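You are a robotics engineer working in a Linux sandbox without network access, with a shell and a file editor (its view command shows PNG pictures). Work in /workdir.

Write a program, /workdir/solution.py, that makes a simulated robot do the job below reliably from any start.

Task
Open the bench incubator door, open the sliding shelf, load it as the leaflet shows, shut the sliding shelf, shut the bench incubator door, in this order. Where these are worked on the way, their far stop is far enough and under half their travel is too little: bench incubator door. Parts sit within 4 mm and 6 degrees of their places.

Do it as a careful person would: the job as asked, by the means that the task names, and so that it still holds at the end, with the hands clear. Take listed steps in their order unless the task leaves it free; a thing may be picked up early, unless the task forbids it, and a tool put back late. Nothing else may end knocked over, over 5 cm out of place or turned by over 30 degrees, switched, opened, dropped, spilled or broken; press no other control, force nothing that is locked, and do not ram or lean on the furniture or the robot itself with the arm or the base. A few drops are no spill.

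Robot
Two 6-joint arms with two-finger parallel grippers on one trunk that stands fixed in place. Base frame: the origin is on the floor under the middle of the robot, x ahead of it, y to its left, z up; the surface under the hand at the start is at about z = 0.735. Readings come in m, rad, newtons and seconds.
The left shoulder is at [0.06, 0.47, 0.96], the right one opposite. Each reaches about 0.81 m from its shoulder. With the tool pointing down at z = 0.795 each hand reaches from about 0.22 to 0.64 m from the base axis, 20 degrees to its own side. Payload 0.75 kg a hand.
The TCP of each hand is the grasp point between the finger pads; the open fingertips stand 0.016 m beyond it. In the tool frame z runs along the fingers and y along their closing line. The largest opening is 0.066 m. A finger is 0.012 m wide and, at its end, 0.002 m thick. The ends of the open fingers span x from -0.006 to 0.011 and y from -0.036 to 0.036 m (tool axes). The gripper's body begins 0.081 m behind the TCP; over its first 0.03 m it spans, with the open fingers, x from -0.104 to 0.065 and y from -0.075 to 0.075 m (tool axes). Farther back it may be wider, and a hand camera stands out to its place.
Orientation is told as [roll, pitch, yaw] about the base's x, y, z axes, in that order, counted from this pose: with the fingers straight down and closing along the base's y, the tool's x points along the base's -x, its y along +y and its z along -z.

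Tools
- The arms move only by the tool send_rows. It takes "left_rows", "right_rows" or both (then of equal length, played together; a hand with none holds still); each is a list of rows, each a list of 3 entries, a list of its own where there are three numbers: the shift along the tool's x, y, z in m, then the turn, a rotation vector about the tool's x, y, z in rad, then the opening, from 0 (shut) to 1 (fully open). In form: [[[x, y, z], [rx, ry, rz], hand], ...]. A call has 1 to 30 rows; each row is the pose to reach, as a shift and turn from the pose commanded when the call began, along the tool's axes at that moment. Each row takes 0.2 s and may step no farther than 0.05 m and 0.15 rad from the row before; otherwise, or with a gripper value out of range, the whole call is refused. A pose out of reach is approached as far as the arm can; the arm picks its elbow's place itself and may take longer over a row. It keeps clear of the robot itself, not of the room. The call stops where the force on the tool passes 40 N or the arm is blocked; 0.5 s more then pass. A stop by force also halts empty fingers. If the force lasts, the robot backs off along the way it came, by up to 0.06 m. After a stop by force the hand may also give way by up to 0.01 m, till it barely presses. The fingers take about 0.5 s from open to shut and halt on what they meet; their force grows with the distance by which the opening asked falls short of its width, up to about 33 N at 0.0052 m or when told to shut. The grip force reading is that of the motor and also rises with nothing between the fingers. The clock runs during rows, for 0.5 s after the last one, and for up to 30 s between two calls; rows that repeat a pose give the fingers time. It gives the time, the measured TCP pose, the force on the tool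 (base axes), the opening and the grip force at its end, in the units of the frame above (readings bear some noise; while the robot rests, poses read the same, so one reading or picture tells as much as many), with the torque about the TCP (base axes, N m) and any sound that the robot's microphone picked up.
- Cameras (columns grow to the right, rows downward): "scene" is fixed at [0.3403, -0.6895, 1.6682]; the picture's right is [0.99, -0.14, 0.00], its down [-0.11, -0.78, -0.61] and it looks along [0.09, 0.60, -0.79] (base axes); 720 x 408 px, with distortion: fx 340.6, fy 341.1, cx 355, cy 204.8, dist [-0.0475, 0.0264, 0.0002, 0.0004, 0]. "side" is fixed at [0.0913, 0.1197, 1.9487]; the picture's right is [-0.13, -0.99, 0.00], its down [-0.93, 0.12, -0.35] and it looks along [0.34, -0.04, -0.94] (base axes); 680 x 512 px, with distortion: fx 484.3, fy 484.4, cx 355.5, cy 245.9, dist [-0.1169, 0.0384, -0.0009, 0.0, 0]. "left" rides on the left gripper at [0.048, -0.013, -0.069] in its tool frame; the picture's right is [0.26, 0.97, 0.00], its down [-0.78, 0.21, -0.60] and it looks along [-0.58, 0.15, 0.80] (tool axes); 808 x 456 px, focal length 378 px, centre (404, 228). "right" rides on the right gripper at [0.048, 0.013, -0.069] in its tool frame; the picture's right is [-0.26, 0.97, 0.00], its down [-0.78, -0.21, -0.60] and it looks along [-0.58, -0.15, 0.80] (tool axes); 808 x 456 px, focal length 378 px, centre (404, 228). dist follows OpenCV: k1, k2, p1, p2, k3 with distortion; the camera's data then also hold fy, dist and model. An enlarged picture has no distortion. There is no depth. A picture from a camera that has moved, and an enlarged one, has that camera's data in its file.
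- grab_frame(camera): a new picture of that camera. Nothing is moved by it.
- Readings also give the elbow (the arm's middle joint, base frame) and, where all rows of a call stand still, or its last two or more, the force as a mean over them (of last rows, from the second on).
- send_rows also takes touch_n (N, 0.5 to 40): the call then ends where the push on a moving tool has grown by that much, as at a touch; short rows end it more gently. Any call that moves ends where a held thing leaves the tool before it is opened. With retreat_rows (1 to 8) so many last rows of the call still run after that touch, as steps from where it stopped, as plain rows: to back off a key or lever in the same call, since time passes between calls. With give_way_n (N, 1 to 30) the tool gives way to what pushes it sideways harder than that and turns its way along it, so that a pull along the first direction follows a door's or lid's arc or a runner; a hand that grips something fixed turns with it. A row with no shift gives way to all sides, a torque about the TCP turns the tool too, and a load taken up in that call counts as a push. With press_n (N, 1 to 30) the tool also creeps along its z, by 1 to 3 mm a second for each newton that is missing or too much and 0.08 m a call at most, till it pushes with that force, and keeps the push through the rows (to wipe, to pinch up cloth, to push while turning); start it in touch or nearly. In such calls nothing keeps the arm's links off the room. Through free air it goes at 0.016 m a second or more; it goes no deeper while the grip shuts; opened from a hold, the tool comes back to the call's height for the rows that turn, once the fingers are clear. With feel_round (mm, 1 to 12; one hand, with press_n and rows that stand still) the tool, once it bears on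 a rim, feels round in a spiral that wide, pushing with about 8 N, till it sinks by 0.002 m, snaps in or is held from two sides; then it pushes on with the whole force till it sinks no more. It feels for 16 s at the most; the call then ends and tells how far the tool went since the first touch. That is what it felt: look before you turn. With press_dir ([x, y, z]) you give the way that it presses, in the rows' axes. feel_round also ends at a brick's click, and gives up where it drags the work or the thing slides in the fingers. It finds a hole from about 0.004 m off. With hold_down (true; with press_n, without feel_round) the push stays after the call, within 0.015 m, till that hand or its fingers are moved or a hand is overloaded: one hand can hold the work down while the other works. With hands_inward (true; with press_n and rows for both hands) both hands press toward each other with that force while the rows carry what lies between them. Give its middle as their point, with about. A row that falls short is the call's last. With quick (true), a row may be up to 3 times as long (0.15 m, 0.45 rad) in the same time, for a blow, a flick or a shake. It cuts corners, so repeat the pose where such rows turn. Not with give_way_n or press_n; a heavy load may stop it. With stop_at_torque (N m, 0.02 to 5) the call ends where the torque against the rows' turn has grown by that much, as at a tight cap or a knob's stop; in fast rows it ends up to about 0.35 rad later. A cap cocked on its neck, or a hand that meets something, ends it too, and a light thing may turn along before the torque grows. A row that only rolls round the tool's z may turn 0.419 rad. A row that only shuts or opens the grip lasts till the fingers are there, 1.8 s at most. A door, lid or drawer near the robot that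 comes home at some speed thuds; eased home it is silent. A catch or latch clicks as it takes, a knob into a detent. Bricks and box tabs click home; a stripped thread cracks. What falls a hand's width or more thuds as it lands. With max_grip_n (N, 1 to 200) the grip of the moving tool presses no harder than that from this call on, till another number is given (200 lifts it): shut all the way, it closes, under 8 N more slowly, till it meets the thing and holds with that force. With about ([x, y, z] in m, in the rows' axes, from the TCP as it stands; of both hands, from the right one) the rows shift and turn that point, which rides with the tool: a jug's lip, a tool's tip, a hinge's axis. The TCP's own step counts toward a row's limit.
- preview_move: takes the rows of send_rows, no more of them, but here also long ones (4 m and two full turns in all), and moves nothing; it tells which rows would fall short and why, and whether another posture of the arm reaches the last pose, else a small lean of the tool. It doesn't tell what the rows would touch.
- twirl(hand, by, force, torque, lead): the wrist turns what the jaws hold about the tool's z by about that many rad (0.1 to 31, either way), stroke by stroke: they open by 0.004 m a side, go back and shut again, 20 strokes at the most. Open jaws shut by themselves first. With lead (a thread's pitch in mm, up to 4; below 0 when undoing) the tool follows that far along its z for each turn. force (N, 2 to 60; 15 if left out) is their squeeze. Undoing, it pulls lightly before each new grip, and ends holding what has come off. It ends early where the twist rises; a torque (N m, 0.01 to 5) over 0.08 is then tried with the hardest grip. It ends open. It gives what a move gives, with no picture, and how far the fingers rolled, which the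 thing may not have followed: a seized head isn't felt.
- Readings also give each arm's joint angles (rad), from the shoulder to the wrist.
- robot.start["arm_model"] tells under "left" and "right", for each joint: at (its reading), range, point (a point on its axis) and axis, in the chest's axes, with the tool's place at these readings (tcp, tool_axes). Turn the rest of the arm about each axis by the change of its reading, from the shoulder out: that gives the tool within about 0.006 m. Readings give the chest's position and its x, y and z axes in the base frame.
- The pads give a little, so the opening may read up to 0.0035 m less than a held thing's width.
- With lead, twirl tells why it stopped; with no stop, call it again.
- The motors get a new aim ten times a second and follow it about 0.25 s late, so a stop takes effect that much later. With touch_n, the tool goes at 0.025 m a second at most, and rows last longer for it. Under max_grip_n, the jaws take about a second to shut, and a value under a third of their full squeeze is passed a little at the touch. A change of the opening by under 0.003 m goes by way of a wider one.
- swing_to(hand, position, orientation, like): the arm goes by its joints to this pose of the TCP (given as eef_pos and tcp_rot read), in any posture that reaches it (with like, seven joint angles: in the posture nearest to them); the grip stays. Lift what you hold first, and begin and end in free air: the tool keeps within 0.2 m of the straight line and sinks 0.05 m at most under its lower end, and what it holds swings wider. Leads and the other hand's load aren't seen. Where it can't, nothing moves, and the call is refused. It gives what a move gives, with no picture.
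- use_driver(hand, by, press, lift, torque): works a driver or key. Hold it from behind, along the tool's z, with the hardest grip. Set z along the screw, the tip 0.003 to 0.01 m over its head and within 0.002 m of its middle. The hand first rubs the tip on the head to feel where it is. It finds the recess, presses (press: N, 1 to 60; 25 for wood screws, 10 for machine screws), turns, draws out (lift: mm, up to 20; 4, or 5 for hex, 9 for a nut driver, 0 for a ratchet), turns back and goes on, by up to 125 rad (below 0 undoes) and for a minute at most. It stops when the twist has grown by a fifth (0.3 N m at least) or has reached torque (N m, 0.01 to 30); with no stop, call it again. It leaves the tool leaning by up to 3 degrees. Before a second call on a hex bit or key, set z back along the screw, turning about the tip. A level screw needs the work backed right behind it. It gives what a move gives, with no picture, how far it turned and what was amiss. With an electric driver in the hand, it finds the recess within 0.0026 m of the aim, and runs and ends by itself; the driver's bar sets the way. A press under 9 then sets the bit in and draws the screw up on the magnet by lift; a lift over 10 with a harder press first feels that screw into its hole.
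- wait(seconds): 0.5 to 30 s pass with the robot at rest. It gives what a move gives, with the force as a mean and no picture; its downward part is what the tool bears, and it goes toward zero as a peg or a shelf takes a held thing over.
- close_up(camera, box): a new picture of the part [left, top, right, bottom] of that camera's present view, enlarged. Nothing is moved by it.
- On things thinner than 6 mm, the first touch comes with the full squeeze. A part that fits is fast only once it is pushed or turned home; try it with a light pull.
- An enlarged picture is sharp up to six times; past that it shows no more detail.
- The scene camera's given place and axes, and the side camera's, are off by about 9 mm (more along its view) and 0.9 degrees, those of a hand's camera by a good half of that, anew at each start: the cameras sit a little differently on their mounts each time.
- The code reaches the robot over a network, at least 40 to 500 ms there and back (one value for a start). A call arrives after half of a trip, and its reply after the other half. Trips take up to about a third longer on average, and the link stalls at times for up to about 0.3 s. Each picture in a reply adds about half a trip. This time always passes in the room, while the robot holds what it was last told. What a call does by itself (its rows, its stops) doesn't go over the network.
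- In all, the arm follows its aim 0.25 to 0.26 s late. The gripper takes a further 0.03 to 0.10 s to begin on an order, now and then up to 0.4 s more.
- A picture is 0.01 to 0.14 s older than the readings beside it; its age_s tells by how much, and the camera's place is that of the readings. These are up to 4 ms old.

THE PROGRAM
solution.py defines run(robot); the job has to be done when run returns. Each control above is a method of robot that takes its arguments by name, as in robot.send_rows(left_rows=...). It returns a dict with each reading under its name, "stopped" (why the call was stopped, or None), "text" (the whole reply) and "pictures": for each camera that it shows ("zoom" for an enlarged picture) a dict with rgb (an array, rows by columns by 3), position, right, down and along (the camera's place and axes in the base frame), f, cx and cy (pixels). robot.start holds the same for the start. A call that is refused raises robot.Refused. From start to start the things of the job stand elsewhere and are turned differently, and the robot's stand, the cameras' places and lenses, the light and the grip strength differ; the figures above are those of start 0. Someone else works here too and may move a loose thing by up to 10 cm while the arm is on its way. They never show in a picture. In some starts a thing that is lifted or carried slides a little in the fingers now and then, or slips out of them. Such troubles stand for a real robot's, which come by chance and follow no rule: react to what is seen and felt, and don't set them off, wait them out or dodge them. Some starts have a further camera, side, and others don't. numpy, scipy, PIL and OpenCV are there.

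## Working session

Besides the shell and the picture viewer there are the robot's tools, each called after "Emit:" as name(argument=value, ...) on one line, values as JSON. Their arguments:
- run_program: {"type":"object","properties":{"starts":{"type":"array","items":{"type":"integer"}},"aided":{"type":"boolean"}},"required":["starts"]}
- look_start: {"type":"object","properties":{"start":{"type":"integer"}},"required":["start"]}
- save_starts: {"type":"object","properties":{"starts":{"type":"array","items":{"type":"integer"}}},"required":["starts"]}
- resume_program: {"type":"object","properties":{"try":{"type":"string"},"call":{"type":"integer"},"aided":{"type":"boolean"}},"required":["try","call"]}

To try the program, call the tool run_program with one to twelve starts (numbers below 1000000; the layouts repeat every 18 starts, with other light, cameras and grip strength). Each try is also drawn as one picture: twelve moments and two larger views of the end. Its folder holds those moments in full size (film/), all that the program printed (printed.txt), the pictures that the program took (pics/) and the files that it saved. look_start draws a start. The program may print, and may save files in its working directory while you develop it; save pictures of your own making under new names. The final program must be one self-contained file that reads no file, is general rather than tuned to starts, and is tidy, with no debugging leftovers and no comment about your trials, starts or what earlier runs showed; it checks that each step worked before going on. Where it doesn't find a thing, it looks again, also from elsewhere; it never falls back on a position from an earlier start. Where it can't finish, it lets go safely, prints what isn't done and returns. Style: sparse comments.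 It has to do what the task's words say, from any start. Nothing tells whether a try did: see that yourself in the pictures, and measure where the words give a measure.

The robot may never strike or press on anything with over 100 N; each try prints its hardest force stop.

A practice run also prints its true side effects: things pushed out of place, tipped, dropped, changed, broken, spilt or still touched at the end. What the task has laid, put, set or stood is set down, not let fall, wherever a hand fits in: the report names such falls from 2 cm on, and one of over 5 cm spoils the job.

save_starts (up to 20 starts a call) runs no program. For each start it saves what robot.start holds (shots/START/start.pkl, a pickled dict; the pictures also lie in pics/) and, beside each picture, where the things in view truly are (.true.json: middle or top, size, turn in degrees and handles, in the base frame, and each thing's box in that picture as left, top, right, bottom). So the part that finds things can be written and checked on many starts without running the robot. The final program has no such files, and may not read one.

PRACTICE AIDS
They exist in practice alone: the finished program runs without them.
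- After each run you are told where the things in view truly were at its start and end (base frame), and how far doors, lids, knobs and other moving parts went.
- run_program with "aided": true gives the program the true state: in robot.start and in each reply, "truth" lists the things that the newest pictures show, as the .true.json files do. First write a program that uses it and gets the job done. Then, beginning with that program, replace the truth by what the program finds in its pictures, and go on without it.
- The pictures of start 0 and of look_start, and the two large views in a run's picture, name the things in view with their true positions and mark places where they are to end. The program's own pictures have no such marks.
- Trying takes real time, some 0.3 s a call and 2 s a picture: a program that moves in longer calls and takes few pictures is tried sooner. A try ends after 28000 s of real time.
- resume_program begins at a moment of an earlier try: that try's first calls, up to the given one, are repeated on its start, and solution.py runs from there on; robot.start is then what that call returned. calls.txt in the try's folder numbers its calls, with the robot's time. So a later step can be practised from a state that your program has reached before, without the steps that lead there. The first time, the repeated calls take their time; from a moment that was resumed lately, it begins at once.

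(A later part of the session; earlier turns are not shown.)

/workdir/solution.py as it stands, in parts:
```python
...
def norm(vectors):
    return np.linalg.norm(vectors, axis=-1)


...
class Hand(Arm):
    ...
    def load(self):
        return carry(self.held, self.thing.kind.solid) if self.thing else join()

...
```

Emit:
run_program(starts=[324,325,326,327,328,329,330,331,332,333,334,335], aided=true)

```text
start 324: the program ran to its end; ended at 2095 s after 996 calls; force stops 0; side effects: none; picture: runs/041_start324/film.png
truly, at the start (base frame, m): bench incubator door middle [0.498, 0.061, 0.871], turned to 0.0 degrees (shut 0.0, open 150.0); sliding shelf middle [0.628, 0.047, 0.824], slid to 0.0 (shut 0.0, open 0.235); deck of the sliding shelf top [0.632, 0.05, 0.823], turned -90.0 degrees; orange-capped flask middle [0.324, 0.454, 0.772], turned -87.0 degrees; blue-capped flask middle [0.328, 0.37, 0.772], turned -99.0 degrees; orange-capped flask middle [0.32, 0.289, 0.772], turned -87.0 degrees; blue-capped flask middle [0.456, 0.45, 0.772], turned -93.0 degrees; blue-capped flask middle [0.45, 0.358, 0.772], turned -83.0 degrees; orange-capped flask middle [0.451, 0.285, 0.772], turned -90.0 degrees; dish carrier middle [0.42, 0.028, 0.752], turned -25.0 degrees; small culture dish middle [0.272, -0.085, 0.741], turned 65.0 degrees; small culture dish middle [0.379, -0.364, 0.741], turned 80.0 degrees; small culture dish middle [0.301, 0.07, 0.741], turned 87.0 degrees; small culture dish middle [0.276, -0.324, 0.741], turned 25.0 degrees; wick pan middle [0.494, -0.254, 0.747], turned -172.0 degrees; temperature logger middle [0.423, -0.456, 0.745], turned -116.0 degrees
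truly, at the end (base frame, m): bench incubator door middle [0.498, 0.061, 0.871], turned to -0.0 degrees (shut 0.0, open 150.0); sliding shelf middle [0.628, 0.047, 0.824], slid to -0.0 (shut 0.0, open 0.235); deck of the sliding shelf top [0.632, 0.05, 0.823], turned -90.0 degrees; orange-capped flask middle [0.597, 0.038, 0.888], turned -90.0 degrees; blue-capped flask middle [0.596, -0.048, 0.862], turned -90.0 degrees; orange-capped flask middle [0.597, 0.037, 0.836], turned -90.0 degrees; blue-capped flask middle [0.596, -0.049, 0.836], turned -89.0 degrees; blue-capped flask middle [0.597, -0.048, 0.888], turned -90.0 degrees; orange-capped flask middle [0.597, 0.039, 0.862], turned -90.0 degrees; dish carrier middle [0.611, 0.139, 0.84], turned -90.0 degrees; small culture dish middle [0.571, 0.161, 0.835], turned -27.0 degrees; small culture dish middle [0.652, 0.118, 0.835], turned -53.0 degrees; wick pan middle [0.692, -0.001, 0.835], turned 90.0 degrees; temperature logger middle [0.702, 0.14, 0.833], turned 90.0 degrees; light switch rocker middle [0.45, 0.695, 1.193], turned to 7.0 degrees (shut -7.0, open 7.0)
truly, parts that move: bench incubator door turns from 0 (shut) to 150 (open) degrees: 0 at the start, 0 to 79.7 on the way, -0 at the end; sliding shelf slides from 0 (shut) to 235 (open) mm: 0 at the start, 0 to 197.5 on the way, -0 at the end; light switch rocker turns from -7 (shut) to 7 (open) degrees: 7 at the start, 7 to 7 on the way, 7 at the end

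start 325: the program ran to its end; ended at 2110 s after 857 calls; force stops 0; side effects: none; picture: runs/041_start325/film.png
truly, at the start (base frame, m): bench incubator door middle [0.498, 0.061, 0.871], turned to 0.0 degrees (shut 0.0, open 150.0); sliding shelf middle [0.628, 0.047, 0.824], slid to 0.0 (shut 0.0, open 0.235); orange-capped flask middle [0.324, 0.454, 0.772], turned -87.0 degrees; blue-capped flask middle [0.302, 0.383, 0.772], turned -91.0 degrees; orange-capped flask middle [0.34, 0.283, 0.772], turned 172.0 degrees; blue-capped flask middle [0.452, 0.455, 0.772], turned -92.0 degrees; blue-capped flask middle [0.437, 0.375, 0.772], turned -95.0 degrees; orange-capped flask middle [0.446, 0.291, 0.772], turned -83.0 degrees; dish carrier middle [0.278, -0.304, 0.752], turned -25.0 degrees; small culture dish middle [0.486, -0.347, 0.741], turned -1.0 degrees; small culture dish middle [0.36, -0.529, 0.741], turned 38.0 degrees; small culture dish middle [0.3, -0.443, 0.741], turned 26.0 degrees; small culture dish middle [0.423, -0.22, 0.741], turned 45.0 degrees; wick pan middle [0.346, -0.022, 0.747], turned -5.0 degrees; temperature logger middle [0.552, -0.279, 0.745], turned -143.0 degrees
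truly, at the end (base frame, m): bench incubator door middle [0.498, 0.061, 0.871], turned to 0.0 degrees (shut 0.0, open 150.0); sliding shelf middle [0.628, 0.047, 0.824], slid to -0.0 (shut 0.0, open 0.235); orange-capped flask middle [0.596, 0.039, 0.888], turned -90.0 degrees; blue-capped flask middle [0.596, -0.049, 0.888], turned -90.0 degrees; orange-capped flask middle [0.596, 0.038, 0.836], turned -90.0 degrees; blue-capped flask middle [0.597, -0.048, 0.862], turned -91.0 degrees; blue-capped flask middle [0.597, -0.047, 0.836], turned -90.0 degrees; orange-capped flask middle [0.597, 0.039, 0.862], turned -90.0 degrees; dish carrier middle [0.611, 0.14, 0.84], turned -90.0 degrees; small culture dish middle [0.57, 0.119, 0.835], turned -62.0 degrees; small culture dish middle [0.57, 0.162, 0.835], turned -83.0 degrees; small culture dish middle [0.652, 0.161, 0.835], turned 160.0 degrees; small culture dish middle [0.652, 0.119, 0.835], turned 44.0 degrees; wick pan middle [0.691, -0.001, 0.835], turned 90.0 degrees; temperature logger middle [0.701, 0.14, 0.833], turned 90.0 degrees; light switch rocker middle [0.45, 0.695, 1.193], turned to 7.0 degrees (shut -7.0, open 7.0)
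truly, parts that move: bench incubator door turns from 0 (shut) to 150 (open) degrees: 0 at the start, 0 to 79.5 on the way, 0 at the end; sliding shelf slides from 0 (shut) to 235 (open) mm: 0 at the start, 0 to 193.8 on the way, -0 at the end; light switch rocker turns from -7 (shut) to 7 (open) degrees: 7 at the start, 7 to 7 on the way, 7 at the end

start 326: the program ran to its end; ended at 1969 s after 964 calls; force stops 1, the hardest at 40 N; side effects: none; picture: runs/041_start326/film.png
truly, at the start (base frame, m): bench incubator door middle [0.498, 0.011, 0.871], turned to 0.0 degrees (shut 0.0, open 150.0); sliding shelf middle [0.628, -0.003, 0.824], slid to 0.0 (shut 0.0, open 0.235); orange-capped flask middle [0.327, 0.399, 0.772], turned -82.0 degrees; blue-capped flask middle [0.339, 0.316, 0.772], turned -88.0 degrees; orange-capped flask middle [0.324, 0.235, 0.772], turned -88.0 degrees; blue-capped flask middle [0.452, 0.393, 0.772], turned -93.0 degrees; blue-capped flask middle [0.452, 0.319, 0.772], turned -86.0 degrees; orange-capped flask middle [0.443, 0.248, 0.772], turned -88.0 degrees; dish carrier middle [0.288, -0.091, 0.752], turned -100.0 degrees; small culture dish middle [0.402, -0.231, 0.741], turned 145.0 degrees; small culture dish middle [0.334, -0.505, 0.741], turned 159.0 degrees; small culture dish middle [0.28, -0.198, 0.741], turned 67.0 degrees; small culture dish middle [0.456, -0.346, 0.741], turned 34.0 degrees; wick pan middle [0.371, 0.046, 0.747], turned 82.0 degrees; temperature logger middle [0.56, -0.271, 0.745], turned 107.0 degrees; leaflet middle [0.698, 0.401, 0.868], turned -92.0 degrees
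truly, at the end (base frame, m): bench incubator door middle [0.498, 0.011, 0.871], turned to 0.0 degrees (shut 0.0, open 150.0); sliding shelf middle [0.628, -0.003, 0.824], slid to -0.0 (shut 0.0, open 0.235); orange-capped flask middle [0.596, -0.011, 0.888], turned -90.0 degrees; blue-capped flask middle [0.597, -0.098, 0.862], turned -91.0 degrees; orange-capped flask middle [0.596, -0.012, 0.836], turned -90.0 degrees; blue-capped flask middle [0.597, -0.099, 0.836], turned -90.0 degrees; blue-capped flask middle [0.597, -0.098, 0.888], turned -91.0 degrees; orange-capped flask middle [0.597, -0.012, 0.862], turned -90.0 degrees; dish carrier middle [0.61, 0.09, 0.84], turned -90.0 degrees; small culture dish middle [0.569, 0.112, 0.835], turned 174.0 degrees; small culture dish middle [0.568, 0.069, 0.835], turned 140.0 degrees; wick pan middle [0.693, -0.053, 0.835], turned 90.0 degrees; temperature logger middle [0.703, 0.089, 0.833], turned -90.0 degrees; light switch rocker middle [0.45, 0.645, 1.193], turned to 7.0 degrees (shut -7.0, open 7.0)
truly, parts that move: bench incubator door turns from 0 (shut) to 150 (open) degrees: 0 at the start, 0 to 79.5 on the way, 0 at the end; sliding shelf slides from 0 (shut) to 235 (open) mm: 0 at the start, 0 to 193.9 on the way, -0 at the end; light switch rocker turns from -7 (shut) to 7 (open) degrees: 7 at the start, 7 to 7 on the way, 7 at the end

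start 327: the program ran to its end; ended at 1977 s after 932 calls; force stops 0; side effects: none; picture: runs/041_start327/film.png
truly, at the start (base frame, m): bench incubator door middle [0.498, 0.061, 0.871], turned to 0.0 degrees (shut 0.0, open 150.0); sliding shelf middle [0.628, 0.047, 0.824], slid to 0.0 (shut 0.0, open 0.235); orange-capped flask middle [0.324, 0.454, 0.772], turned -87.0 degrees; blue-capped flask middle [0.323, 0.359, 0.772], turned -96.0 degrees; orange-capped flask middle [0.324, 0.285, 0.772], turned -88.0 degrees; blue-capped flask middle [0.448, 0.468, 0.772], turned 140.0 degrees; blue-capped flask middle [0.446, 0.372, 0.772], turned -91.0 degrees; orange-capped flask middle [0.445, 0.294, 0.772], turned -84.0 degrees; dish carrier middle [0.442, 0.109, 0.752], turned 173.0 degrees; small culture dish middle [0.376, -0.254, 0.741], turned -3.0 degrees; small culture dish middle [0.505, -0.369, 0.741], turned -63.0 degrees; small culture dish middle [0.343, -0.335, 0.741], turned 66.0 degrees; small culture dish middle [0.445, -0.194, 0.741], turned 176.0 degrees; wick pan middle [0.339, -0.166, 0.747], turned -27.0 degrees; temperature logger middle [0.449, -0.288, 0.745], turned 170.0 degrees
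truly, at the end (base frame, m): bench incubator door middle [0.498, 0.061, 0.871], turned to -0.0 degrees (shut 0.0, open 150.0); sliding shelf middle [0.628, 0.047, 0.824], slid to -0.0 (shut 0.0, open 0.235); orange-capped flask middle [0.596, 0.038, 0.888], turned -90.0 degrees; blue-capped flask middle [0.597, -0.048, 0.862], turned -90.0 degrees; orange-capped flask middle [0.596, 0.037, 0.862], turned -90.0 degrees; blue-capped flask middle [0.597, -0.049, 0.888], turned -90.0 degrees; blue-capped flask middle [0.597, -0.049, 0.836], turned -90.0 degrees; dish carrier middle [0.609, 0.14, 0.84], turned 90.0 degrees; small culture dish middle [0.649, 0.119, 0.835], turned -110.0 degrees; small culture dish middle [0.568, 0.119, 0.835], turned 132.0 degrees; small culture dish middle [0.568, 0.162, 0.835], turned -55.0 degrees; small culture dish middle [0.649, 0.162, 0.835], turned 71.0 degrees; wick pan middle [0.692, -0.001, 0.835], turned -90.0 degrees; temperature logger middle [0.702, 0.14, 0.833], turned 90.0 degrees; light switch rocker middle [0.45, 0.695, 1.193], turned to 7.0 degrees (shut -7.0, open 7.0)
truly, parts that move: bench incubator door turns from 0 (shut) to 150 (open) degrees: 0 at the start, 0 to 79.9 on the way, -0 at the end; sliding shelf slides from 0 (shut) to 235 (open) mm: 0 at the start, 0 to 200.1 on the way, -0 at the end; light switch rocker turns from -7 (shut) to 7 (open) degrees: 7 at the start, 7 to 7 on the way, 7 at the end

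start 328: the program ran to its end; ended at 2149 s after 933 calls; force stops 0; side effects: none; picture: runs/041_start328/film.png
truly, at the start (base frame, m): bench incubator door middle [0.498, 0.061, 0.871], turned to 0.0 degrees (shut 0.0, open 150.0); sliding shelf middle [0.628, 0.047, 0.824], slid to 0.0 (shut 0.0, open 0.235); orange-capped flask middle [0.328, 0.451, 0.772], turned -90.0 degrees; blue-capped flask middle [0.324, 0.371, 0.772], turned -94.0 degrees; orange-capped flask middle [0.324, 0.285, 0.772], turned -88.0 degrees; blue-capped flask middle [0.452, 0.455, 0.772], turned -92.0 degrees; blue-capped flask middle [0.45, 0.372, 0.772], turned 99.0 degrees; orange-capped flask middle [0.449, 0.295, 0.772], turned -93.0 degrees; dish carrier middle [0.505, -0.228, 0.752], turned 42.0 degrees; small culture dish middle [0.352, -0.025, 0.741], turned -68.0 degrees; small culture dish middle [0.411, -0.348, 0.741], turned -27.0 degrees; small culture dish middle [0.288, -0.282, 0.741], turned -40.0 degrees; small culture dish middle [0.486, -0.395, 0.741], turned 15.0 degrees; wick pan middle [0.383, 0.086, 0.747], turned -58.0 degrees; temperature logger middle [0.329, -0.396, 0.745], turned -68.0 degrees
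truly, at the end (base frame, m): bench incubator door middle [0.498, 0.061, 0.871], turned to -0.0 degrees (shut 0.0, open 150.0); sliding shelf middle [0.628, 0.047, 0.824], slid to -0.0 (shut 0.0, open 0.235); orange-capped flask middle [0.596, 0.037, 0.888], turned -90.0 degrees; blue-capped flask middle [0.597, -0.049, 0.862], turned -90.0 degrees; orange-capped flask middle [0.597, 0.037, 0.836], turned -90.0 degrees; blue-capped flask middle [0.597, -0.049, 0.836], turned -89.0 degrees; blue-capped flask middle [0.597, -0.049, 0.888], turned -90.0 degrees; orange-capped flask middle [0.597, 0.038, 0.862], turned -90.0 degrees; dish carrier middle [0.61, 0.138, 0.84], turned 90.0 degrees; small culture dish middle [0.652, 0.159, 0.835], turned 38.0 degrees; small culture dish middle [0.569, 0.116, 0.835], turned -42.0 degrees; small culture dish middle [0.652, 0.117, 0.835], turned -172.0 degrees; small culture dish middle [0.569, 0.159, 0.835], turned -180.0 degrees; wick pan middle [0.691, -0.002, 0.835], turned -90.0 degrees; temperature logger middle [0.703, 0.139, 0.833], turned 90.0 degrees; light switch rocker middle [0.45, 0.695, 1.193], turned to 7.0 degrees (shut -7.0, open 7.0)
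truly, parts that move: bench incubator door turns from 0 (shut) to 150 (open) degrees: 0 at the start, 0 to 79.6 on the way, -0 at the end; sliding shelf slides from 0 (shut) to 235 (open) mm: 0 at the start, 0 to 196.2 on the way, -0 at the end; light switch rocker turns from -7 (shut) to 7 (open) degrees: 7 at the start, 7 to 7 on the way, 7 at the end

start 329: the program ran to its end; ended at 2158 s after 901 calls; force stops 0; side effects: none; picture: runs/041_start329/film.png
truly, at the start (base frame, m): bench incubator door middle [0.498, 0.011, 0.871], turned to 0.0 degrees (shut 0.0, open 150.0); sliding shelf middle [0.628, -0.003, 0.824], slid to 0.0 (shut 0.0, open 0.235); orange-capped flask middle [0.337, 0.39, 0.772], turned -90.0 degrees; blue-capped flask middle [0.334, 0.309, 0.772], turned -94.0 degrees; orange-capped flask middle [0.324, 0.235, 0.772], turned -88.0 degrees; blue-capped flask middle [0.452, 0.405, 0.772], turned -92.0 degrees; blue-capped flask middle [0.448, 0.307, 0.772], turned -92.0 degrees; orange-capped flask middle [0.451, 0.235, 0.772], turned -90.0 degrees; dish carrier middle [0.437, -0.016, 0.752], turned 164.0 degrees; small culture dish middle [0.385, -0.309, 0.741], turned -38.0 degrees; small culture dish middle [0.467, -0.201, 0.741], turned -27.0 degrees; small culture dish middle [0.313, -0.168, 0.741], turned -2.0 degrees; small culture dish middle [0.548, -0.421, 0.741], turned 103.0 degrees; wick pan middle [0.366, -0.442, 0.747], turned 119.0 degrees; temperature logger middle [0.265, -0.552, 0.745], turned -120.0 degrees
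truly, at the end (base frame, m): bench incubator door middle [0.498, 0.011, 0.871], turned to 0.0 degrees (shut 0.0, open 150.0); sliding shelf middle [0.628, -0.003, 0.824], slid to 0.0 (shut 0.0, open 0.235); orange-capped flask middle [0.596, -0.012, 0.888], turned -91.0 degrees; blue-capped flask middle [0.596, -0.098, 0.836], turned -90.0 degrees; orange-capped flask middle [0.597, -0.013, 0.862], turned -90.0 degrees; blue-capped flask middle [0.596, -0.099, 0.862], turned -90.0 degrees; blue-capped flask middle [0.596, -0.099, 0.888], turned -90.0 degrees; orange-capped flask middle [0.596, -0.013, 0.836], turned -90.0 degrees; dish carrier middle [0.609, 0.09, 0.84], turned 90.0 degrees; small culture dish middle [0.567, 0.111, 0.835], turned -177.0 degrees; small culture dish middle [0.649, 0.111, 0.835], turned 46.0 degrees; small culture dish middle [0.567, 0.068, 0.835], turned 56.0 degrees; wick pan middle [0.691, -0.051, 0.835], turned 90.0 degrees; light switch rocker middle [0.45, 0.645, 1.193], turned to 7.0 degrees (shut -7.0, open 7.0)
truly, parts that move: bench incubator door turns from 0 (shut) to 150 (open) degrees: 0 at the start, 0 to 79.8 on the way, 0 at the end; sliding shelf slides from 0 (shut) to 235 (open) mm: 0 at the start, 0 to 198.1 on the way, 0 at the end; light switch rocker turns from -7 (shut) to 7 (open) degrees: 7 at the start, 7 to 7 on the way, 7 at the end

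start 330: the program ran to its end; ended at 1938 s after 961 calls; force stops 0; side effects: none; picture: runs/041_start330/film.png
truly, at the start (base frame, m): bench incubator door middle [0.498, 0.061, 0.871], turned to 0.0 degrees (shut 0.0, open 150.0); sliding shelf middle [0.628, 0.047, 0.824], slid to 0.0 (shut 0.0, open 0.235); orange-capped flask middle [0.327, 0.449, 0.772], turned -93.0 degrees; blue-capped flask middle [0.324, 0.371, 0.772], turned -94.0 degrees; orange-capped flask middle [0.304, 0.294, 0.772], turned -102.0 degrees; blue-capped flask middle [0.446, 0.451, 0.772], turned -93.0 degrees; blue-capped flask middle [0.452, 0.369, 0.772], turned -86.0 degrees; orange-capped flask middle [0.48, 0.296, 0.772], turned -95.0 degrees; dish carrier middle [0.463, 0.064, 0.752], turned -71.0 degrees; small culture dish middle [0.368, -0.074, 0.741], turned -3.0 degrees; small culture dish middle [0.541, -0.282, 0.741], turned 65.0 degrees; small culture dish middle [0.593, -0.17, 0.741], turned -50.0 degrees; small culture dish middle [0.298, -0.4, 0.741], turned -136.0 degrees; wick pan middle [0.459, -0.166, 0.747], turned -171.0 degrees; temperature logger middle [0.363, -0.307, 0.745], turned -48.0 degrees
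truly, at the end (base frame, m): bench incubator door middle [0.498, 0.061, 0.871], turned to 0.0 degrees (shut 0.0, open 150.0); sliding shelf middle [0.628, 0.047, 0.824], slid to 0.0004 (shut 0.0, open 0.235); orange-capped flask middle [0.595, 0.038, 0.888], turned -90.0 degrees; blue-capped flask middle [0.596, -0.049, 0.862], turned -89.0 degrees; orange-capped flask middle [0.596, 0.037, 0.836], turned -90.0 degrees; blue-capped flask middle [0.597, -0.048, 0.836], turned -90.0 degrees; blue-capped flask middle [0.596, -0.049, 0.888], turned -90.0 degrees; orange-capped flask middle [0.596, 0.038, 0.862], turned -90.0 degrees; dish carrier middle [0.609, 0.139, 0.84], turned -90.0 degrees; small culture dish middle [0.65, 0.16, 0.835], turned 26.0 degrees; small culture dish middle [0.65, 0.117, 0.835], turned 84.0 degrees; small culture dish middle [0.569, 0.16, 0.835], turned -169.0 degrees; small culture dish middle [0.567, 0.117, 0.835], turned 30.0 degrees; wick pan middle [0.691, -0.001, 0.835], turned 90.0 degrees; temperature logger middle [0.701, 0.14, 0.833], turned -89.0 degrees; light switch rocker middle [0.45, 0.695, 1.193], turned to 7.0 degrees (shut -7.0, open 7.0)
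truly, parts that move: bench incubator door turns from 0 (shut) to 150 (open) degrees: 0 at the start, 0 to 79.7 on the way, 0 at the end; sliding shelf slides from 0 (shut) to 235 (open) mm: 0 at the start, 0 to 196.4 on the way, 0.4 at the end; light switch rocker turns from -7 (shut) to 7 (open) degrees: 7 at the start, 7 to 7 on the way, 7 at the end

start 331: the program ran to its end; ended at 1874 s after 888 calls; force stops 0; side effects: none; picture: runs/041_start331/film.png
truly, at the start (base frame, m): bench incubator door middle [0.498, 0.061, 0.871], turned to 0.0 degrees (shut 0.0, open 150.0); sliding shelf middle [0.628, 0.047, 0.824], slid to 0.0 (shut 0.0, open 0.235); orange-capped flask middle [0.349, 0.449, 0.772], turned -90.0 degrees; blue-capped flask middle [0.324, 0.364, 0.772], turned -88.0 degrees; orange-capped flask middle [0.331, 0.29, 0.772], turned -86.0 degrees; blue-capped flask middle [0.461, 0.465, 0.772], turned 173.0 degrees; blue-capped flask middle [0.455, 0.355, 0.772], turned -89.0 degrees; orange-capped flask middle [0.451, 0.285, 0.772], turned -90.0 degrees; dish carrier middle [0.284, -0.169, 0.752], turned -160.0 degrees; small culture dish middle [0.433, -0.466, 0.741], turned 166.0 degrees; small culture dish middle [0.26, -0.382, 0.741], turned 90.0 degrees; small culture dish middle [0.368, -0.356, 0.741], turned -48.0 degrees; small culture dish middle [0.48, -0.142, 0.741], turned 168.0 degrees; wick pan middle [0.453, -0.247, 0.747], turned 170.0 degrees; temperature logger middle [0.41, -0.103, 0.745], turned 150.0 degrees
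truly, at the end (base frame, m): bench incubator door middle [0.498, 0.061, 0.871], turned to -0.0 degrees (shut 0.0, open 150.0); sliding shelf middle [0.628, 0.047, 0.824], slid to -0.0 (shut 0.0, open 0.235); orange-capped flask middle [0.596, 0.038, 0.888], turned -90.0 degrees; blue-capped flask middle [0.597, -0.049, 0.862], turned -90.0 degrees; orange-capped flask middle [0.596, 0.037, 0.836], turned -90.0 degrees; blue-capped flask middle [0.596, -0.048, 0.888], turned -90.0 degrees; blue-capped flask middle [0.596, -0.049, 0.836], turned -90.0 degrees; orange-capped flask middle [0.597, 0.038, 0.862], turned -90.0 degrees; dish carrier middle [0.609, 0.139, 0.84], turned 90.0 degrees; small culture dish middle [0.568, 0.117, 0.835], turned 122.0 degrees; small culture dish middle [0.65, 0.16, 0.835], turned -30.0 degrees; small culture dish middle [0.65, 0.117, 0.835], turned -123.0 degrees; small culture dish middle [0.568, 0.16, 0.835], turned -162.0 degrees; wick pan middle [0.691, -0.002, 0.835], turned 90.0 degrees; temperature logger middle [0.702, 0.139, 0.833], turned 90.0 degrees; light switch rocker middle [0.45, 0.695, 1.193], turned to 7.0 degrees (shut -7.0, open 7.0)
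truly, parts that move: bench incubator door turns from 0 (shut) to 150 (open) degrees: 0 at the start, 0 to 79.6 on the way, -0 at the end; sliding shelf slides from 0 (shut) to 235 (open) mm: 0 at the start, 0 to 195.3 on the way, -0 at the end; light switch rocker turns from -7 (shut) to 7 (open) degrees: 7 at the start, 7 to 7 on the way, 7 at the end

start 332: the program ran to its end; ended at 1943 s after 875 calls; force stops 0; side effects: none; picture: runs/041_start332/film.png
truly, at the start (base frame, m): bench incubator door middle [0.498, 0.011, 0.871], turned to 0.0 degrees (shut 0.0, open 150.0); sliding shelf middle [0.628, -0.003, 0.824], slid to 0.0 (shut 0.0, open 0.235); orange-capped flask middle [0.324, 0.404, 0.772], turned -87.0 degrees; blue-capped flask middle [0.325, 0.307, 0.772], turned -92.0 degrees; orange-capped flask middle [0.324, 0.235, 0.772], turned -88.0 degrees; blue-capped flask middle [0.438, 0.394, 0.772], turned -92.0 degrees; blue-capped flask middle [0.44, 0.314, 0.772], turned -79.0 degrees; orange-capped flask middle [0.446, 0.225, 0.772], turned -94.0 degrees; dish carrier middle [0.289, -0.263, 0.752], turned -77.0 degrees; small culture dish middle [0.384, 0.036, 0.741], turned -61.0 degrees; small culture dish middle [0.277, -0.493, 0.741], turned -117.0 degrees; small culture dish middle [0.315, -0.049, 0.741], turned 170.0 degrees; small culture dish middle [0.314, -0.125, 0.741], turned 1.0 degrees; wick pan middle [0.481, -0.319, 0.747], turned -162.0 degrees; temperature logger middle [0.47, -0.22, 0.745], turned 161.0 degrees
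truly, at the end (base frame, m): bench incubator door middle [0.498, 0.011, 0.871], turned to -0.0 degrees (shut 0.0, open 150.0); sliding shelf middle [0.628, -0.003, 0.824], slid to -0.0 (shut 0.0, open 0.235); orange-capped flask middle [0.596, -0.012, 0.888], turned -90.0 degrees; blue-capped flask middle [0.597, -0.098, 0.862], turned -91.0 degrees; orange-capped flask middle [0.597, -0.013, 0.836], turned -90.0 degrees; blue-capped flask middle [0.596, -0.098, 0.836], turned -91.0 degrees; blue-capped flask middle [0.597, -0.098, 0.888], turned -91.0 degrees; orange-capped flask middle [0.597, -0.013, 0.862], turned -90.0 degrees; dish carrier middle [0.61, 0.088, 0.84], turned 90.0 degrees; small culture dish middle [0.652, 0.066, 0.835], turned 169.0 degrees; small culture dish middle [0.569, 0.066, 0.835], turned -119.0 degrees; wick pan middle [0.691, -0.051, 0.835], turned 90.0 degrees; temperature logger middle [0.703, 0.088, 0.833], turned -90.0 degrees; light switch rocker middle [0.45, 0.645, 1.193], turned to 7.0 degrees (shut -7.0, open 7.0)
truly, parts that move: bench incubator door turns from 0 (shut) to 150 (open) degrees: 0 at the start, 0 to 79.6 on the way, -0 at the end; sliding shelf slides from 0 (shut) to 235 (open) mm: 0 at the start, 0 to 195.5 on the way, -0 at the end; light switch rocker turns from -7 (shut) to 7 (open) degrees: 7 at the start, 7 to 7 on the way, 7 at the end

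start 333: the program ran to its end; ended at 1834 s after 890 calls; force stops 0; side effects: none; picture: runs/041_start333/film.png
truly, at the start (base frame, m): bench incubator door middle [0.498, 0.061, 0.871], turned to 0.0 degrees (shut 0.0, open 150.0); sliding shelf middle [0.628, 0.047, 0.824], slid to 0.0 (shut 0.0, open 0.235); orange-capped flask middle [0.324, 0.454, 0.772], turned -87.0 degrees; blue-capped flask middle [0.336, 0.383, 0.772], turned -95.0 degrees; orange-capped flask middle [0.337, 0.291, 0.772], turned -93.0 degrees; blue-capped flask middle [0.452, 0.455, 0.772], turned -92.0 degrees; blue-capped flask middle [0.455, 0.352, 0.772], turned -91.0 degrees; orange-capped flask middle [0.451, 0.285, 0.772], turned -90.0 degrees; dish carrier middle [0.387, 0.08, 0.752], turned -91.0 degrees; small culture dish middle [0.242, -0.075, 0.741], turned -37.0 degrees; small culture dish middle [0.513, -0.341, 0.741], turned 112.0 degrees; small culture dish middle [0.384, -0.193, 0.741], turned -79.0 degrees; small culture dish middle [0.287, -0.238, 0.741], turned 175.0 degrees; wick pan middle [0.527, -0.193, 0.747], turned 28.0 degrees; temperature logger middle [0.25, -0.373, 0.745], turned 97.0 degrees
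truly, at the end (base frame, m): bench incubator door middle [0.498, 0.061, 0.871], turned to -0.0 degrees (shut 0.0, open 150.0); sliding shelf middle [0.628, 0.047, 0.824], slid to -0.0 (shut 0.0, open 0.235); orange-capped flask middle [0.596, 0.037, 0.888], turned -90.0 degrees; blue-capped flask middle [0.597, -0.048, 0.862], turned -91.0 degrees; orange-capped flask middle [0.596, 0.038, 0.836], turned -90.0 degrees; blue-capped flask middle [0.597, -0.049, 0.836], turned -89.0 degrees; blue-capped flask middle [0.596, -0.048, 0.888], turned -90.0 degrees; orange-capped flask middle [0.597, 0.037, 0.862], turned -90.0 degrees; dish carrier middle [0.609, 0.138, 0.84], turned -90.0 degrees; small culture dish middle [0.65, 0.159, 0.835], turned 108.0 degrees; small culture dish middle [0.568, 0.117, 0.835], turned -81.0 degrees; small culture dish middle [0.65, 0.116, 0.835], turned -63.0 degrees; small culture dish middle [0.568, 0.159, 0.835], turned 100.0 degrees; wick pan middle [0.693, -0.003, 0.835], turned -90.0 degrees; temperature logger middle [0.702, 0.14, 0.833], turned -90.0 degrees; light switch rocker middle [0.45, 0.695, 1.193], turned to 7.0 degrees (shut -7.0, open 7.0)
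truly, parts that move: bench incubator door turns from 0 (shut) to 150 (open) degrees: 0 at the start, 0 to 79.7 on the way, -0 at the end; sliding shelf slides from 0 (shut) to 235 (open) mm: 0 at the start, 0 to 197.6 on the way, -0 at the end; light switch rocker turns from -7 (shut) to 7 (open) degrees: 7 at the start, 7 to 7 on the way, 7 at the end

start 334: the program ran to its end; ended at 1774 s after 880 calls; force stops 0; side effects: none; picture: runs/041_start334/film.png
truly, at the start (base frame, m): bench incubator door middle [0.498, 0.061, 0.871], turned to 0.0 degrees (shut 0.0, open 150.0); sliding shelf middle [0.628, 0.047, 0.824], slid to 0.0 (shut 0.0, open 0.235); orange-capped flask middle [0.323, 0.455, 0.772], turned -87.0 degrees; blue-capped flask middle [0.332, 0.371, 0.772], turned -75.0 degrees; orange-capped flask middle [0.323, 0.285, 0.772], turned -88.0 degrees; blue-capped flask middle [0.449, 0.442, 0.772], turned -91.0 degrees; blue-capped flask middle [0.455, 0.353, 0.772], turned -89.0 degrees; orange-capped flask middle [0.451, 0.285, 0.772], turned -90.0 degrees; dish carrier middle [0.337, 0.088, 0.752], turned -172.0 degrees; small culture dish middle [0.293, -0.036, 0.741], turned -20.0 degrees; small culture dish middle [0.605, -0.411, 0.741], turned 14.0 degrees; small culture dish middle [0.393, -0.037, 0.741], turned -65.0 degrees; small culture dish middle [0.378, -0.304, 0.741], turned -33.0 degrees; wick pan middle [0.387, -0.204, 0.747], turned 19.0 degrees; temperature logger middle [0.523, -0.172, 0.745], turned 84.0 degrees; leaflet middle [0.639, 0.458, 0.868], turned -86.0 degrees
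truly, at the end (base frame, m): bench incubator door middle [0.498, 0.061, 0.871], turned to -0.0 degrees (shut 0.0, open 150.0); sliding shelf middle [0.628, 0.047, 0.824], slid to -0.0 (shut 0.0, open 0.235); orange-capped flask middle [0.595, 0.039, 0.888], turned -90.0 degrees; blue-capped flask middle [0.597, -0.047, 0.888], turned -90.0 degrees; orange-capped flask middle [0.596, 0.038, 0.836], turned -90.0 degrees; blue-capped flask middle [0.596, -0.048, 0.836], turned -90.0 degrees; blue-capped flask middle [0.596, -0.048, 0.862], turned -90.0 degrees; orange-capped flask middle [0.597, 0.038, 0.862], turned -90.0 degrees; dish carrier middle [0.609, 0.14, 0.84], turned -90.0 degrees; small culture dish middle [0.649, 0.119, 0.835], turned 113.0 degrees; small culture dish middle [0.567, 0.162, 0.835], turned 133.0 degrees; small culture dish middle [0.649, 0.162, 0.835], turned -22.0 degrees; small culture dish middle [0.567, 0.119, 0.835], turned 27.0 degrees; wick pan middle [0.692, -0.001, 0.835], turned 90.0 degrees; temperature logger middle [0.703, 0.14, 0.833], turned -90.0 degrees; leaflet middle [0.639, 0.458, 0.868], turned -86.0 degrees
truly, parts that move: bench incubator door turns from 0 (shut) to 150 (open) degrees: 0 at the start, 0 to 79.7 on the way, -0 at the end; sliding shelf slides from 0 (shut) to 235 (open) mm: 0 at the start, 0 to 196.8 on the way, -0 at the end

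start 335: the program ran to its end; ended at 2175 s after 966 calls; force stops 0; side effects: none; picture: runs/041_start335/film.png
truly, at the start (base frame, m): bench incubator door middle [0.498, 0.061, 0.871], turned to 0.0 degrees (shut 0.0, open 150.0); sliding shelf middle [0.628, 0.047, 0.824], slid to 0.0 (shut 0.0, open 0.235); orange-capped flask middle [0.324, 0.454, 0.772], turned -87.0 degrees; blue-capped flask middle [0.314, 0.362, 0.772], turned -97.0 degrees; orange-capped flask middle [0.324, 0.285, 0.772], turned -88.0 degrees; blue-capped flask middle [0.452, 0.455, 0.772], turned -92.0 degrees; blue-capped flask middle [0.462, 0.376, 0.772], turned 67.0 degrees; orange-capped flask middle [0.451, 0.285, 0.772], turned -90.0 degrees; dish carrier middle [0.287, -0.181, 0.752], turned 135.0 degrees; small culture dish middle [0.533, -0.273, 0.741], turned -4.0 degrees; small culture dish middle [0.278, 0.062, 0.741], turned -166.0 degrees; small culture dish middle [0.372, -0.403, 0.741], turned 108.0 degrees; small culture dish middle [0.438, -0.323, 0.741], turned -14.0 degrees; wick pan middle [0.461, -0.153, 0.747], turned 100.0 degrees; temperature logger middle [0.477, -0.47, 0.745], turned 108.0 degrees
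truly, at the end (base frame, m): bench incubator door middle [0.498, 0.061, 0.871], turned to -0.0 degrees (shut 0.0, open 150.0); orange-capped flask middle [0.597, 0.037, 0.888], turned -90.0 degrees; blue-capped flask middle [0.596, -0.048, 0.862], turned -91.0 degrees; orange-capped flask middle [0.597, 0.037, 0.862], turned -90.0 degrees; blue-capped flask middle [0.597, -0.048, 0.836], turned -89.0 degrees; blue-capped flask middle [0.596, -0.048, 0.888], turned -90.0 degrees; orange-capped flask middle [0.597, 0.037, 0.836], turned -90.0 degrees; dish carrier middle [0.61, 0.14, 0.84], turned 90.0 degrees; small culture dish middle [0.651, 0.118, 0.835], turned -155.0 degrees; small culture dish middle [0.651, 0.162, 0.835], turned -48.0 degrees; small culture dish middle [0.568, 0.162, 0.835], turned 18.0 degrees; wick pan middle [0.693, -0.001, 0.835], turned -90.0 degrees; temperature logger middle [0.702, 0.138, 0.833], turned 90.0 degrees; light switch rocker middle [0.45, 0.695, 1.193], turned to 7.0 degrees (shut -7.0, open 7.0)
truly, parts that move: bench incubator door turns from 0 (shut) to 150 (open) degrees: 0 at the start, 0 to 79.4 on the way, -0 at the end; sliding shelf slides from 0 (shut) to 235 (open) mm: 0 at the start, 0 to 192.6 on the way, 0 at the end; light switch rocker turns from -7 (shut) to 7 (open) degrees: 7 at the start, 7 to 7 on the way, 7 at the end
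```

```bash
cd /workdir; cp exp/final_040.py solution.py; for s in $(seq 324 335); do echo "## $s $(cat runs/041_start$s/printed.txt | head -2) $(tail -1 runs/041_start$s/dbg.txt)"; grep 'RETRY\|UNCOVER' runs/041_start$s/dbg.txt | cut -c1-125; done; python3 - <<'E'
import pickle,numpy as np
for s in range(324,336):
    st,L=pickle.load(open(f'/workdir/runs/041_start{s}/log.pkl','rb'))
    y0=None; seen={}
    for e in L[-110:]:
        T=e['reply'].get('truth') or []
        out=[t['now'] for t in T if t['name']=='sliding shelf']
        if not out: continue
        for t in T:
            if 'size' in t and 'centre' in t and t['name'].split()[-1] in ('flask','dish','pan','logger','carrier'):
                c=np.array(t['centre'])+[out[0],0,0]
                k=next((k for k,v in seen.items() if k[0]==t['name'] and np.linalg.norm(v[0]-c)<.01),(t['name'],len(seen)))
                seen[k]=(c,t['tilt'])
    print(s,len(seen),sorted({round(float(v[0][2]),3) for v in seen.values()}),max(v[1] for v in seen.values()))
E
```

```text
## 324  [996] cpu 167.107 MB 241
[112] !!!! RETRY the dish is not where it was
[535] !!!! RETRY the dish does not go into its place
## 325  [857] cpu 167.4945 MB 241
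[275] !!!! RETRY the carrier has moved
## 326  [964] cpu 203.9246 MB 243
[88] !!!! RETRY the pan has moved
[901] !!!! RETRY the left arm was stopped: stopped in row 2 (left hand): the force on the tool passed its limit at 40 N (the 
## 327  [932] cpu 205.1104 MB 245
[113] !!!! RETRY the carrier is not where it was
## 328  [933] cpu 180.639 MB 242
[86] !!!! RETRY the pan has moved
## 329  [901] cpu 187.8798 MB 242
[106] !!!! RETRY the dish has moved
[702] !!!! RETRY the blue flask slipped out
[703] !!!! RETRY the left arm was stopped: stopped in row 1 (left hand): the held thing left the tool; the commanded pose is 
## 330  [961] cpu 202.7424 MB 246
[453] !!!! RETRY the dish has moved
## 331  [888] cpu 187.6577 MB 243
## 332  [875] cpu 159.3957 MB 242
## 333  [890] cpu 174.8569 MB 242
[394] !!!! RETRY the dish is not where it was
## 334  [880] cpu 165.5726 MB 242
## 335  [966] cpu 196.1065 MB 247
[285] !!!! RETRY the logger has moved
324 20 [0.772, 0.798, 0.818, 0.833, 0.835, 0.836, 0.84, 0.862, 0.888, 0.905, 0.91, 0.929, 0.965] 1
325 21 [0.773, 0.798, 0.809, 0.819, 0.833, 0.835, 0.836, 0.84, 0.847, 0.862, 0.888, 0.904, 0.929, 0.97] 2
326 13 [0.833, 0.835, 0.836, 0.84, 0.862, 0.888] 0
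327 19 [0.772, 0.798, 0.817, 0.833, 0.835, 0.836, 0.84, 0.862, 0.888, 0.901, 0.925, 0.973] 1
328 14 [0.833, 0.835, 0.836, 0.84, 0.862, 0.888, 0.909] 1
329 20 [0.773, 0.798, 0.819, 0.833, 0.835, 0.836, 0.84, 0.862, 0.888, 0.904, 0.928, 0.938, 0.946] 1
330 16 [0.833, 0.835, 0.836, 0.84, 0.862, 0.888, 0.908, 0.93, 0.994] 1
331 22 [0.772, 0.796, 0.814, 0.816, 0.833, 0.835, 0.836, 0.84, 0.862, 0.888, 0.902, 0.903, 0.927, 0.99] 0
332 20 [0.772, 0.797, 0.817, 0.833, 0.835, 0.836, 0.84, 0.862, 0.888, 0.902, 0.912, 1.008] 0
333 21 [0.772, 0.797, 0.813, 0.817, 0.833, 0.835, 0.836, 0.84, 0.862, 0.888, 0.904, 0.91, 0.928, 0.946] 1
334 19 [0.773, 0.798, 0.818, 0.833, 0.835, 0.836, 0.84, 0.862, 0.888, 0.902, 0.928, 0.972] 2
335 15 [0.833, 0.835, 0.836, 0.84, 0.862, 0.888, 0.905, 0.929] 0
```

```bash
cd /workdir; cmp solution.py runs/040_start312/solution.py && echo "identical to the tested file"; python3 -m pyflakes solution.py 2>&1 | head; python3 - <<'E'
import ast,re,collections
src=open('/workdir/solution.py').read(); t=ast.parse(src)
words=collections.Counter(re.findall(r'[A-Za-z_]\w*',src))
names=[n.name for n in ast.walk(t) if isinstance(n,(ast.FunctionDef,ast.ClassDef))]+[x.id for n in t.body if isinstance(n,ast.Assign) for g in n.targets for x in ast.walk(g) if isinstance(x,ast.Name)]+[a.asname or a.name for n in t.body if isinstance(n,(ast.Import,ast.ImportFrom)) for a in n.names]
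print('unused:',[n for n in names if words[n]<2])
E
grep -n '#' solution.py | cut -c1-150; grep -n 'print(\|truth\|open(' solution.py | cut -c1-150
```

```text
identical to the tested file
python3.13: No module named pyflakes
unused: []
34:# ---------------------------------------------------------------- geometry
95:# ---------------------------------------------------------------- arms
321:# ---------------------------------------------------------------- solids
406:# ---------------------------------------------------------------- pictures
623:# ---------------------------------------------------------------- calibration
627:# Likely errors of an arm: six joint offsets, then its camera's shift and turn on the mount.
747:# ---------------------------------------------------------------- what is on the bench
787:# The robot's platform and the table; then, in the incubator's frame, the wall and the leaflet's stand.
961:# ---------------------------------------------------------------- finding things
999:    # A dish's lid may glare white, which on the table still tells it by its lightness.
1052:# ---------------------------------------------------------------- planning
1445:# ---------------------------------------------------------------- handling
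1677:# ---------------------------------------------------------------- the job
1362:def in_the_open(kind, spots, world):
1376:    spots = spots[in_the_open(kind, spots, world)]
1872:            if (in_the_open(thing.kind, thing.frame[None], keep_clear)[0]
1940:    def reopen(self):
1951:            self.reopen()
1954:            self.reopen()
2096:            print(f"Stopped while {name}: {mishap}. Not done:", ", ".join(name for name, _ in steps[number:]))
```

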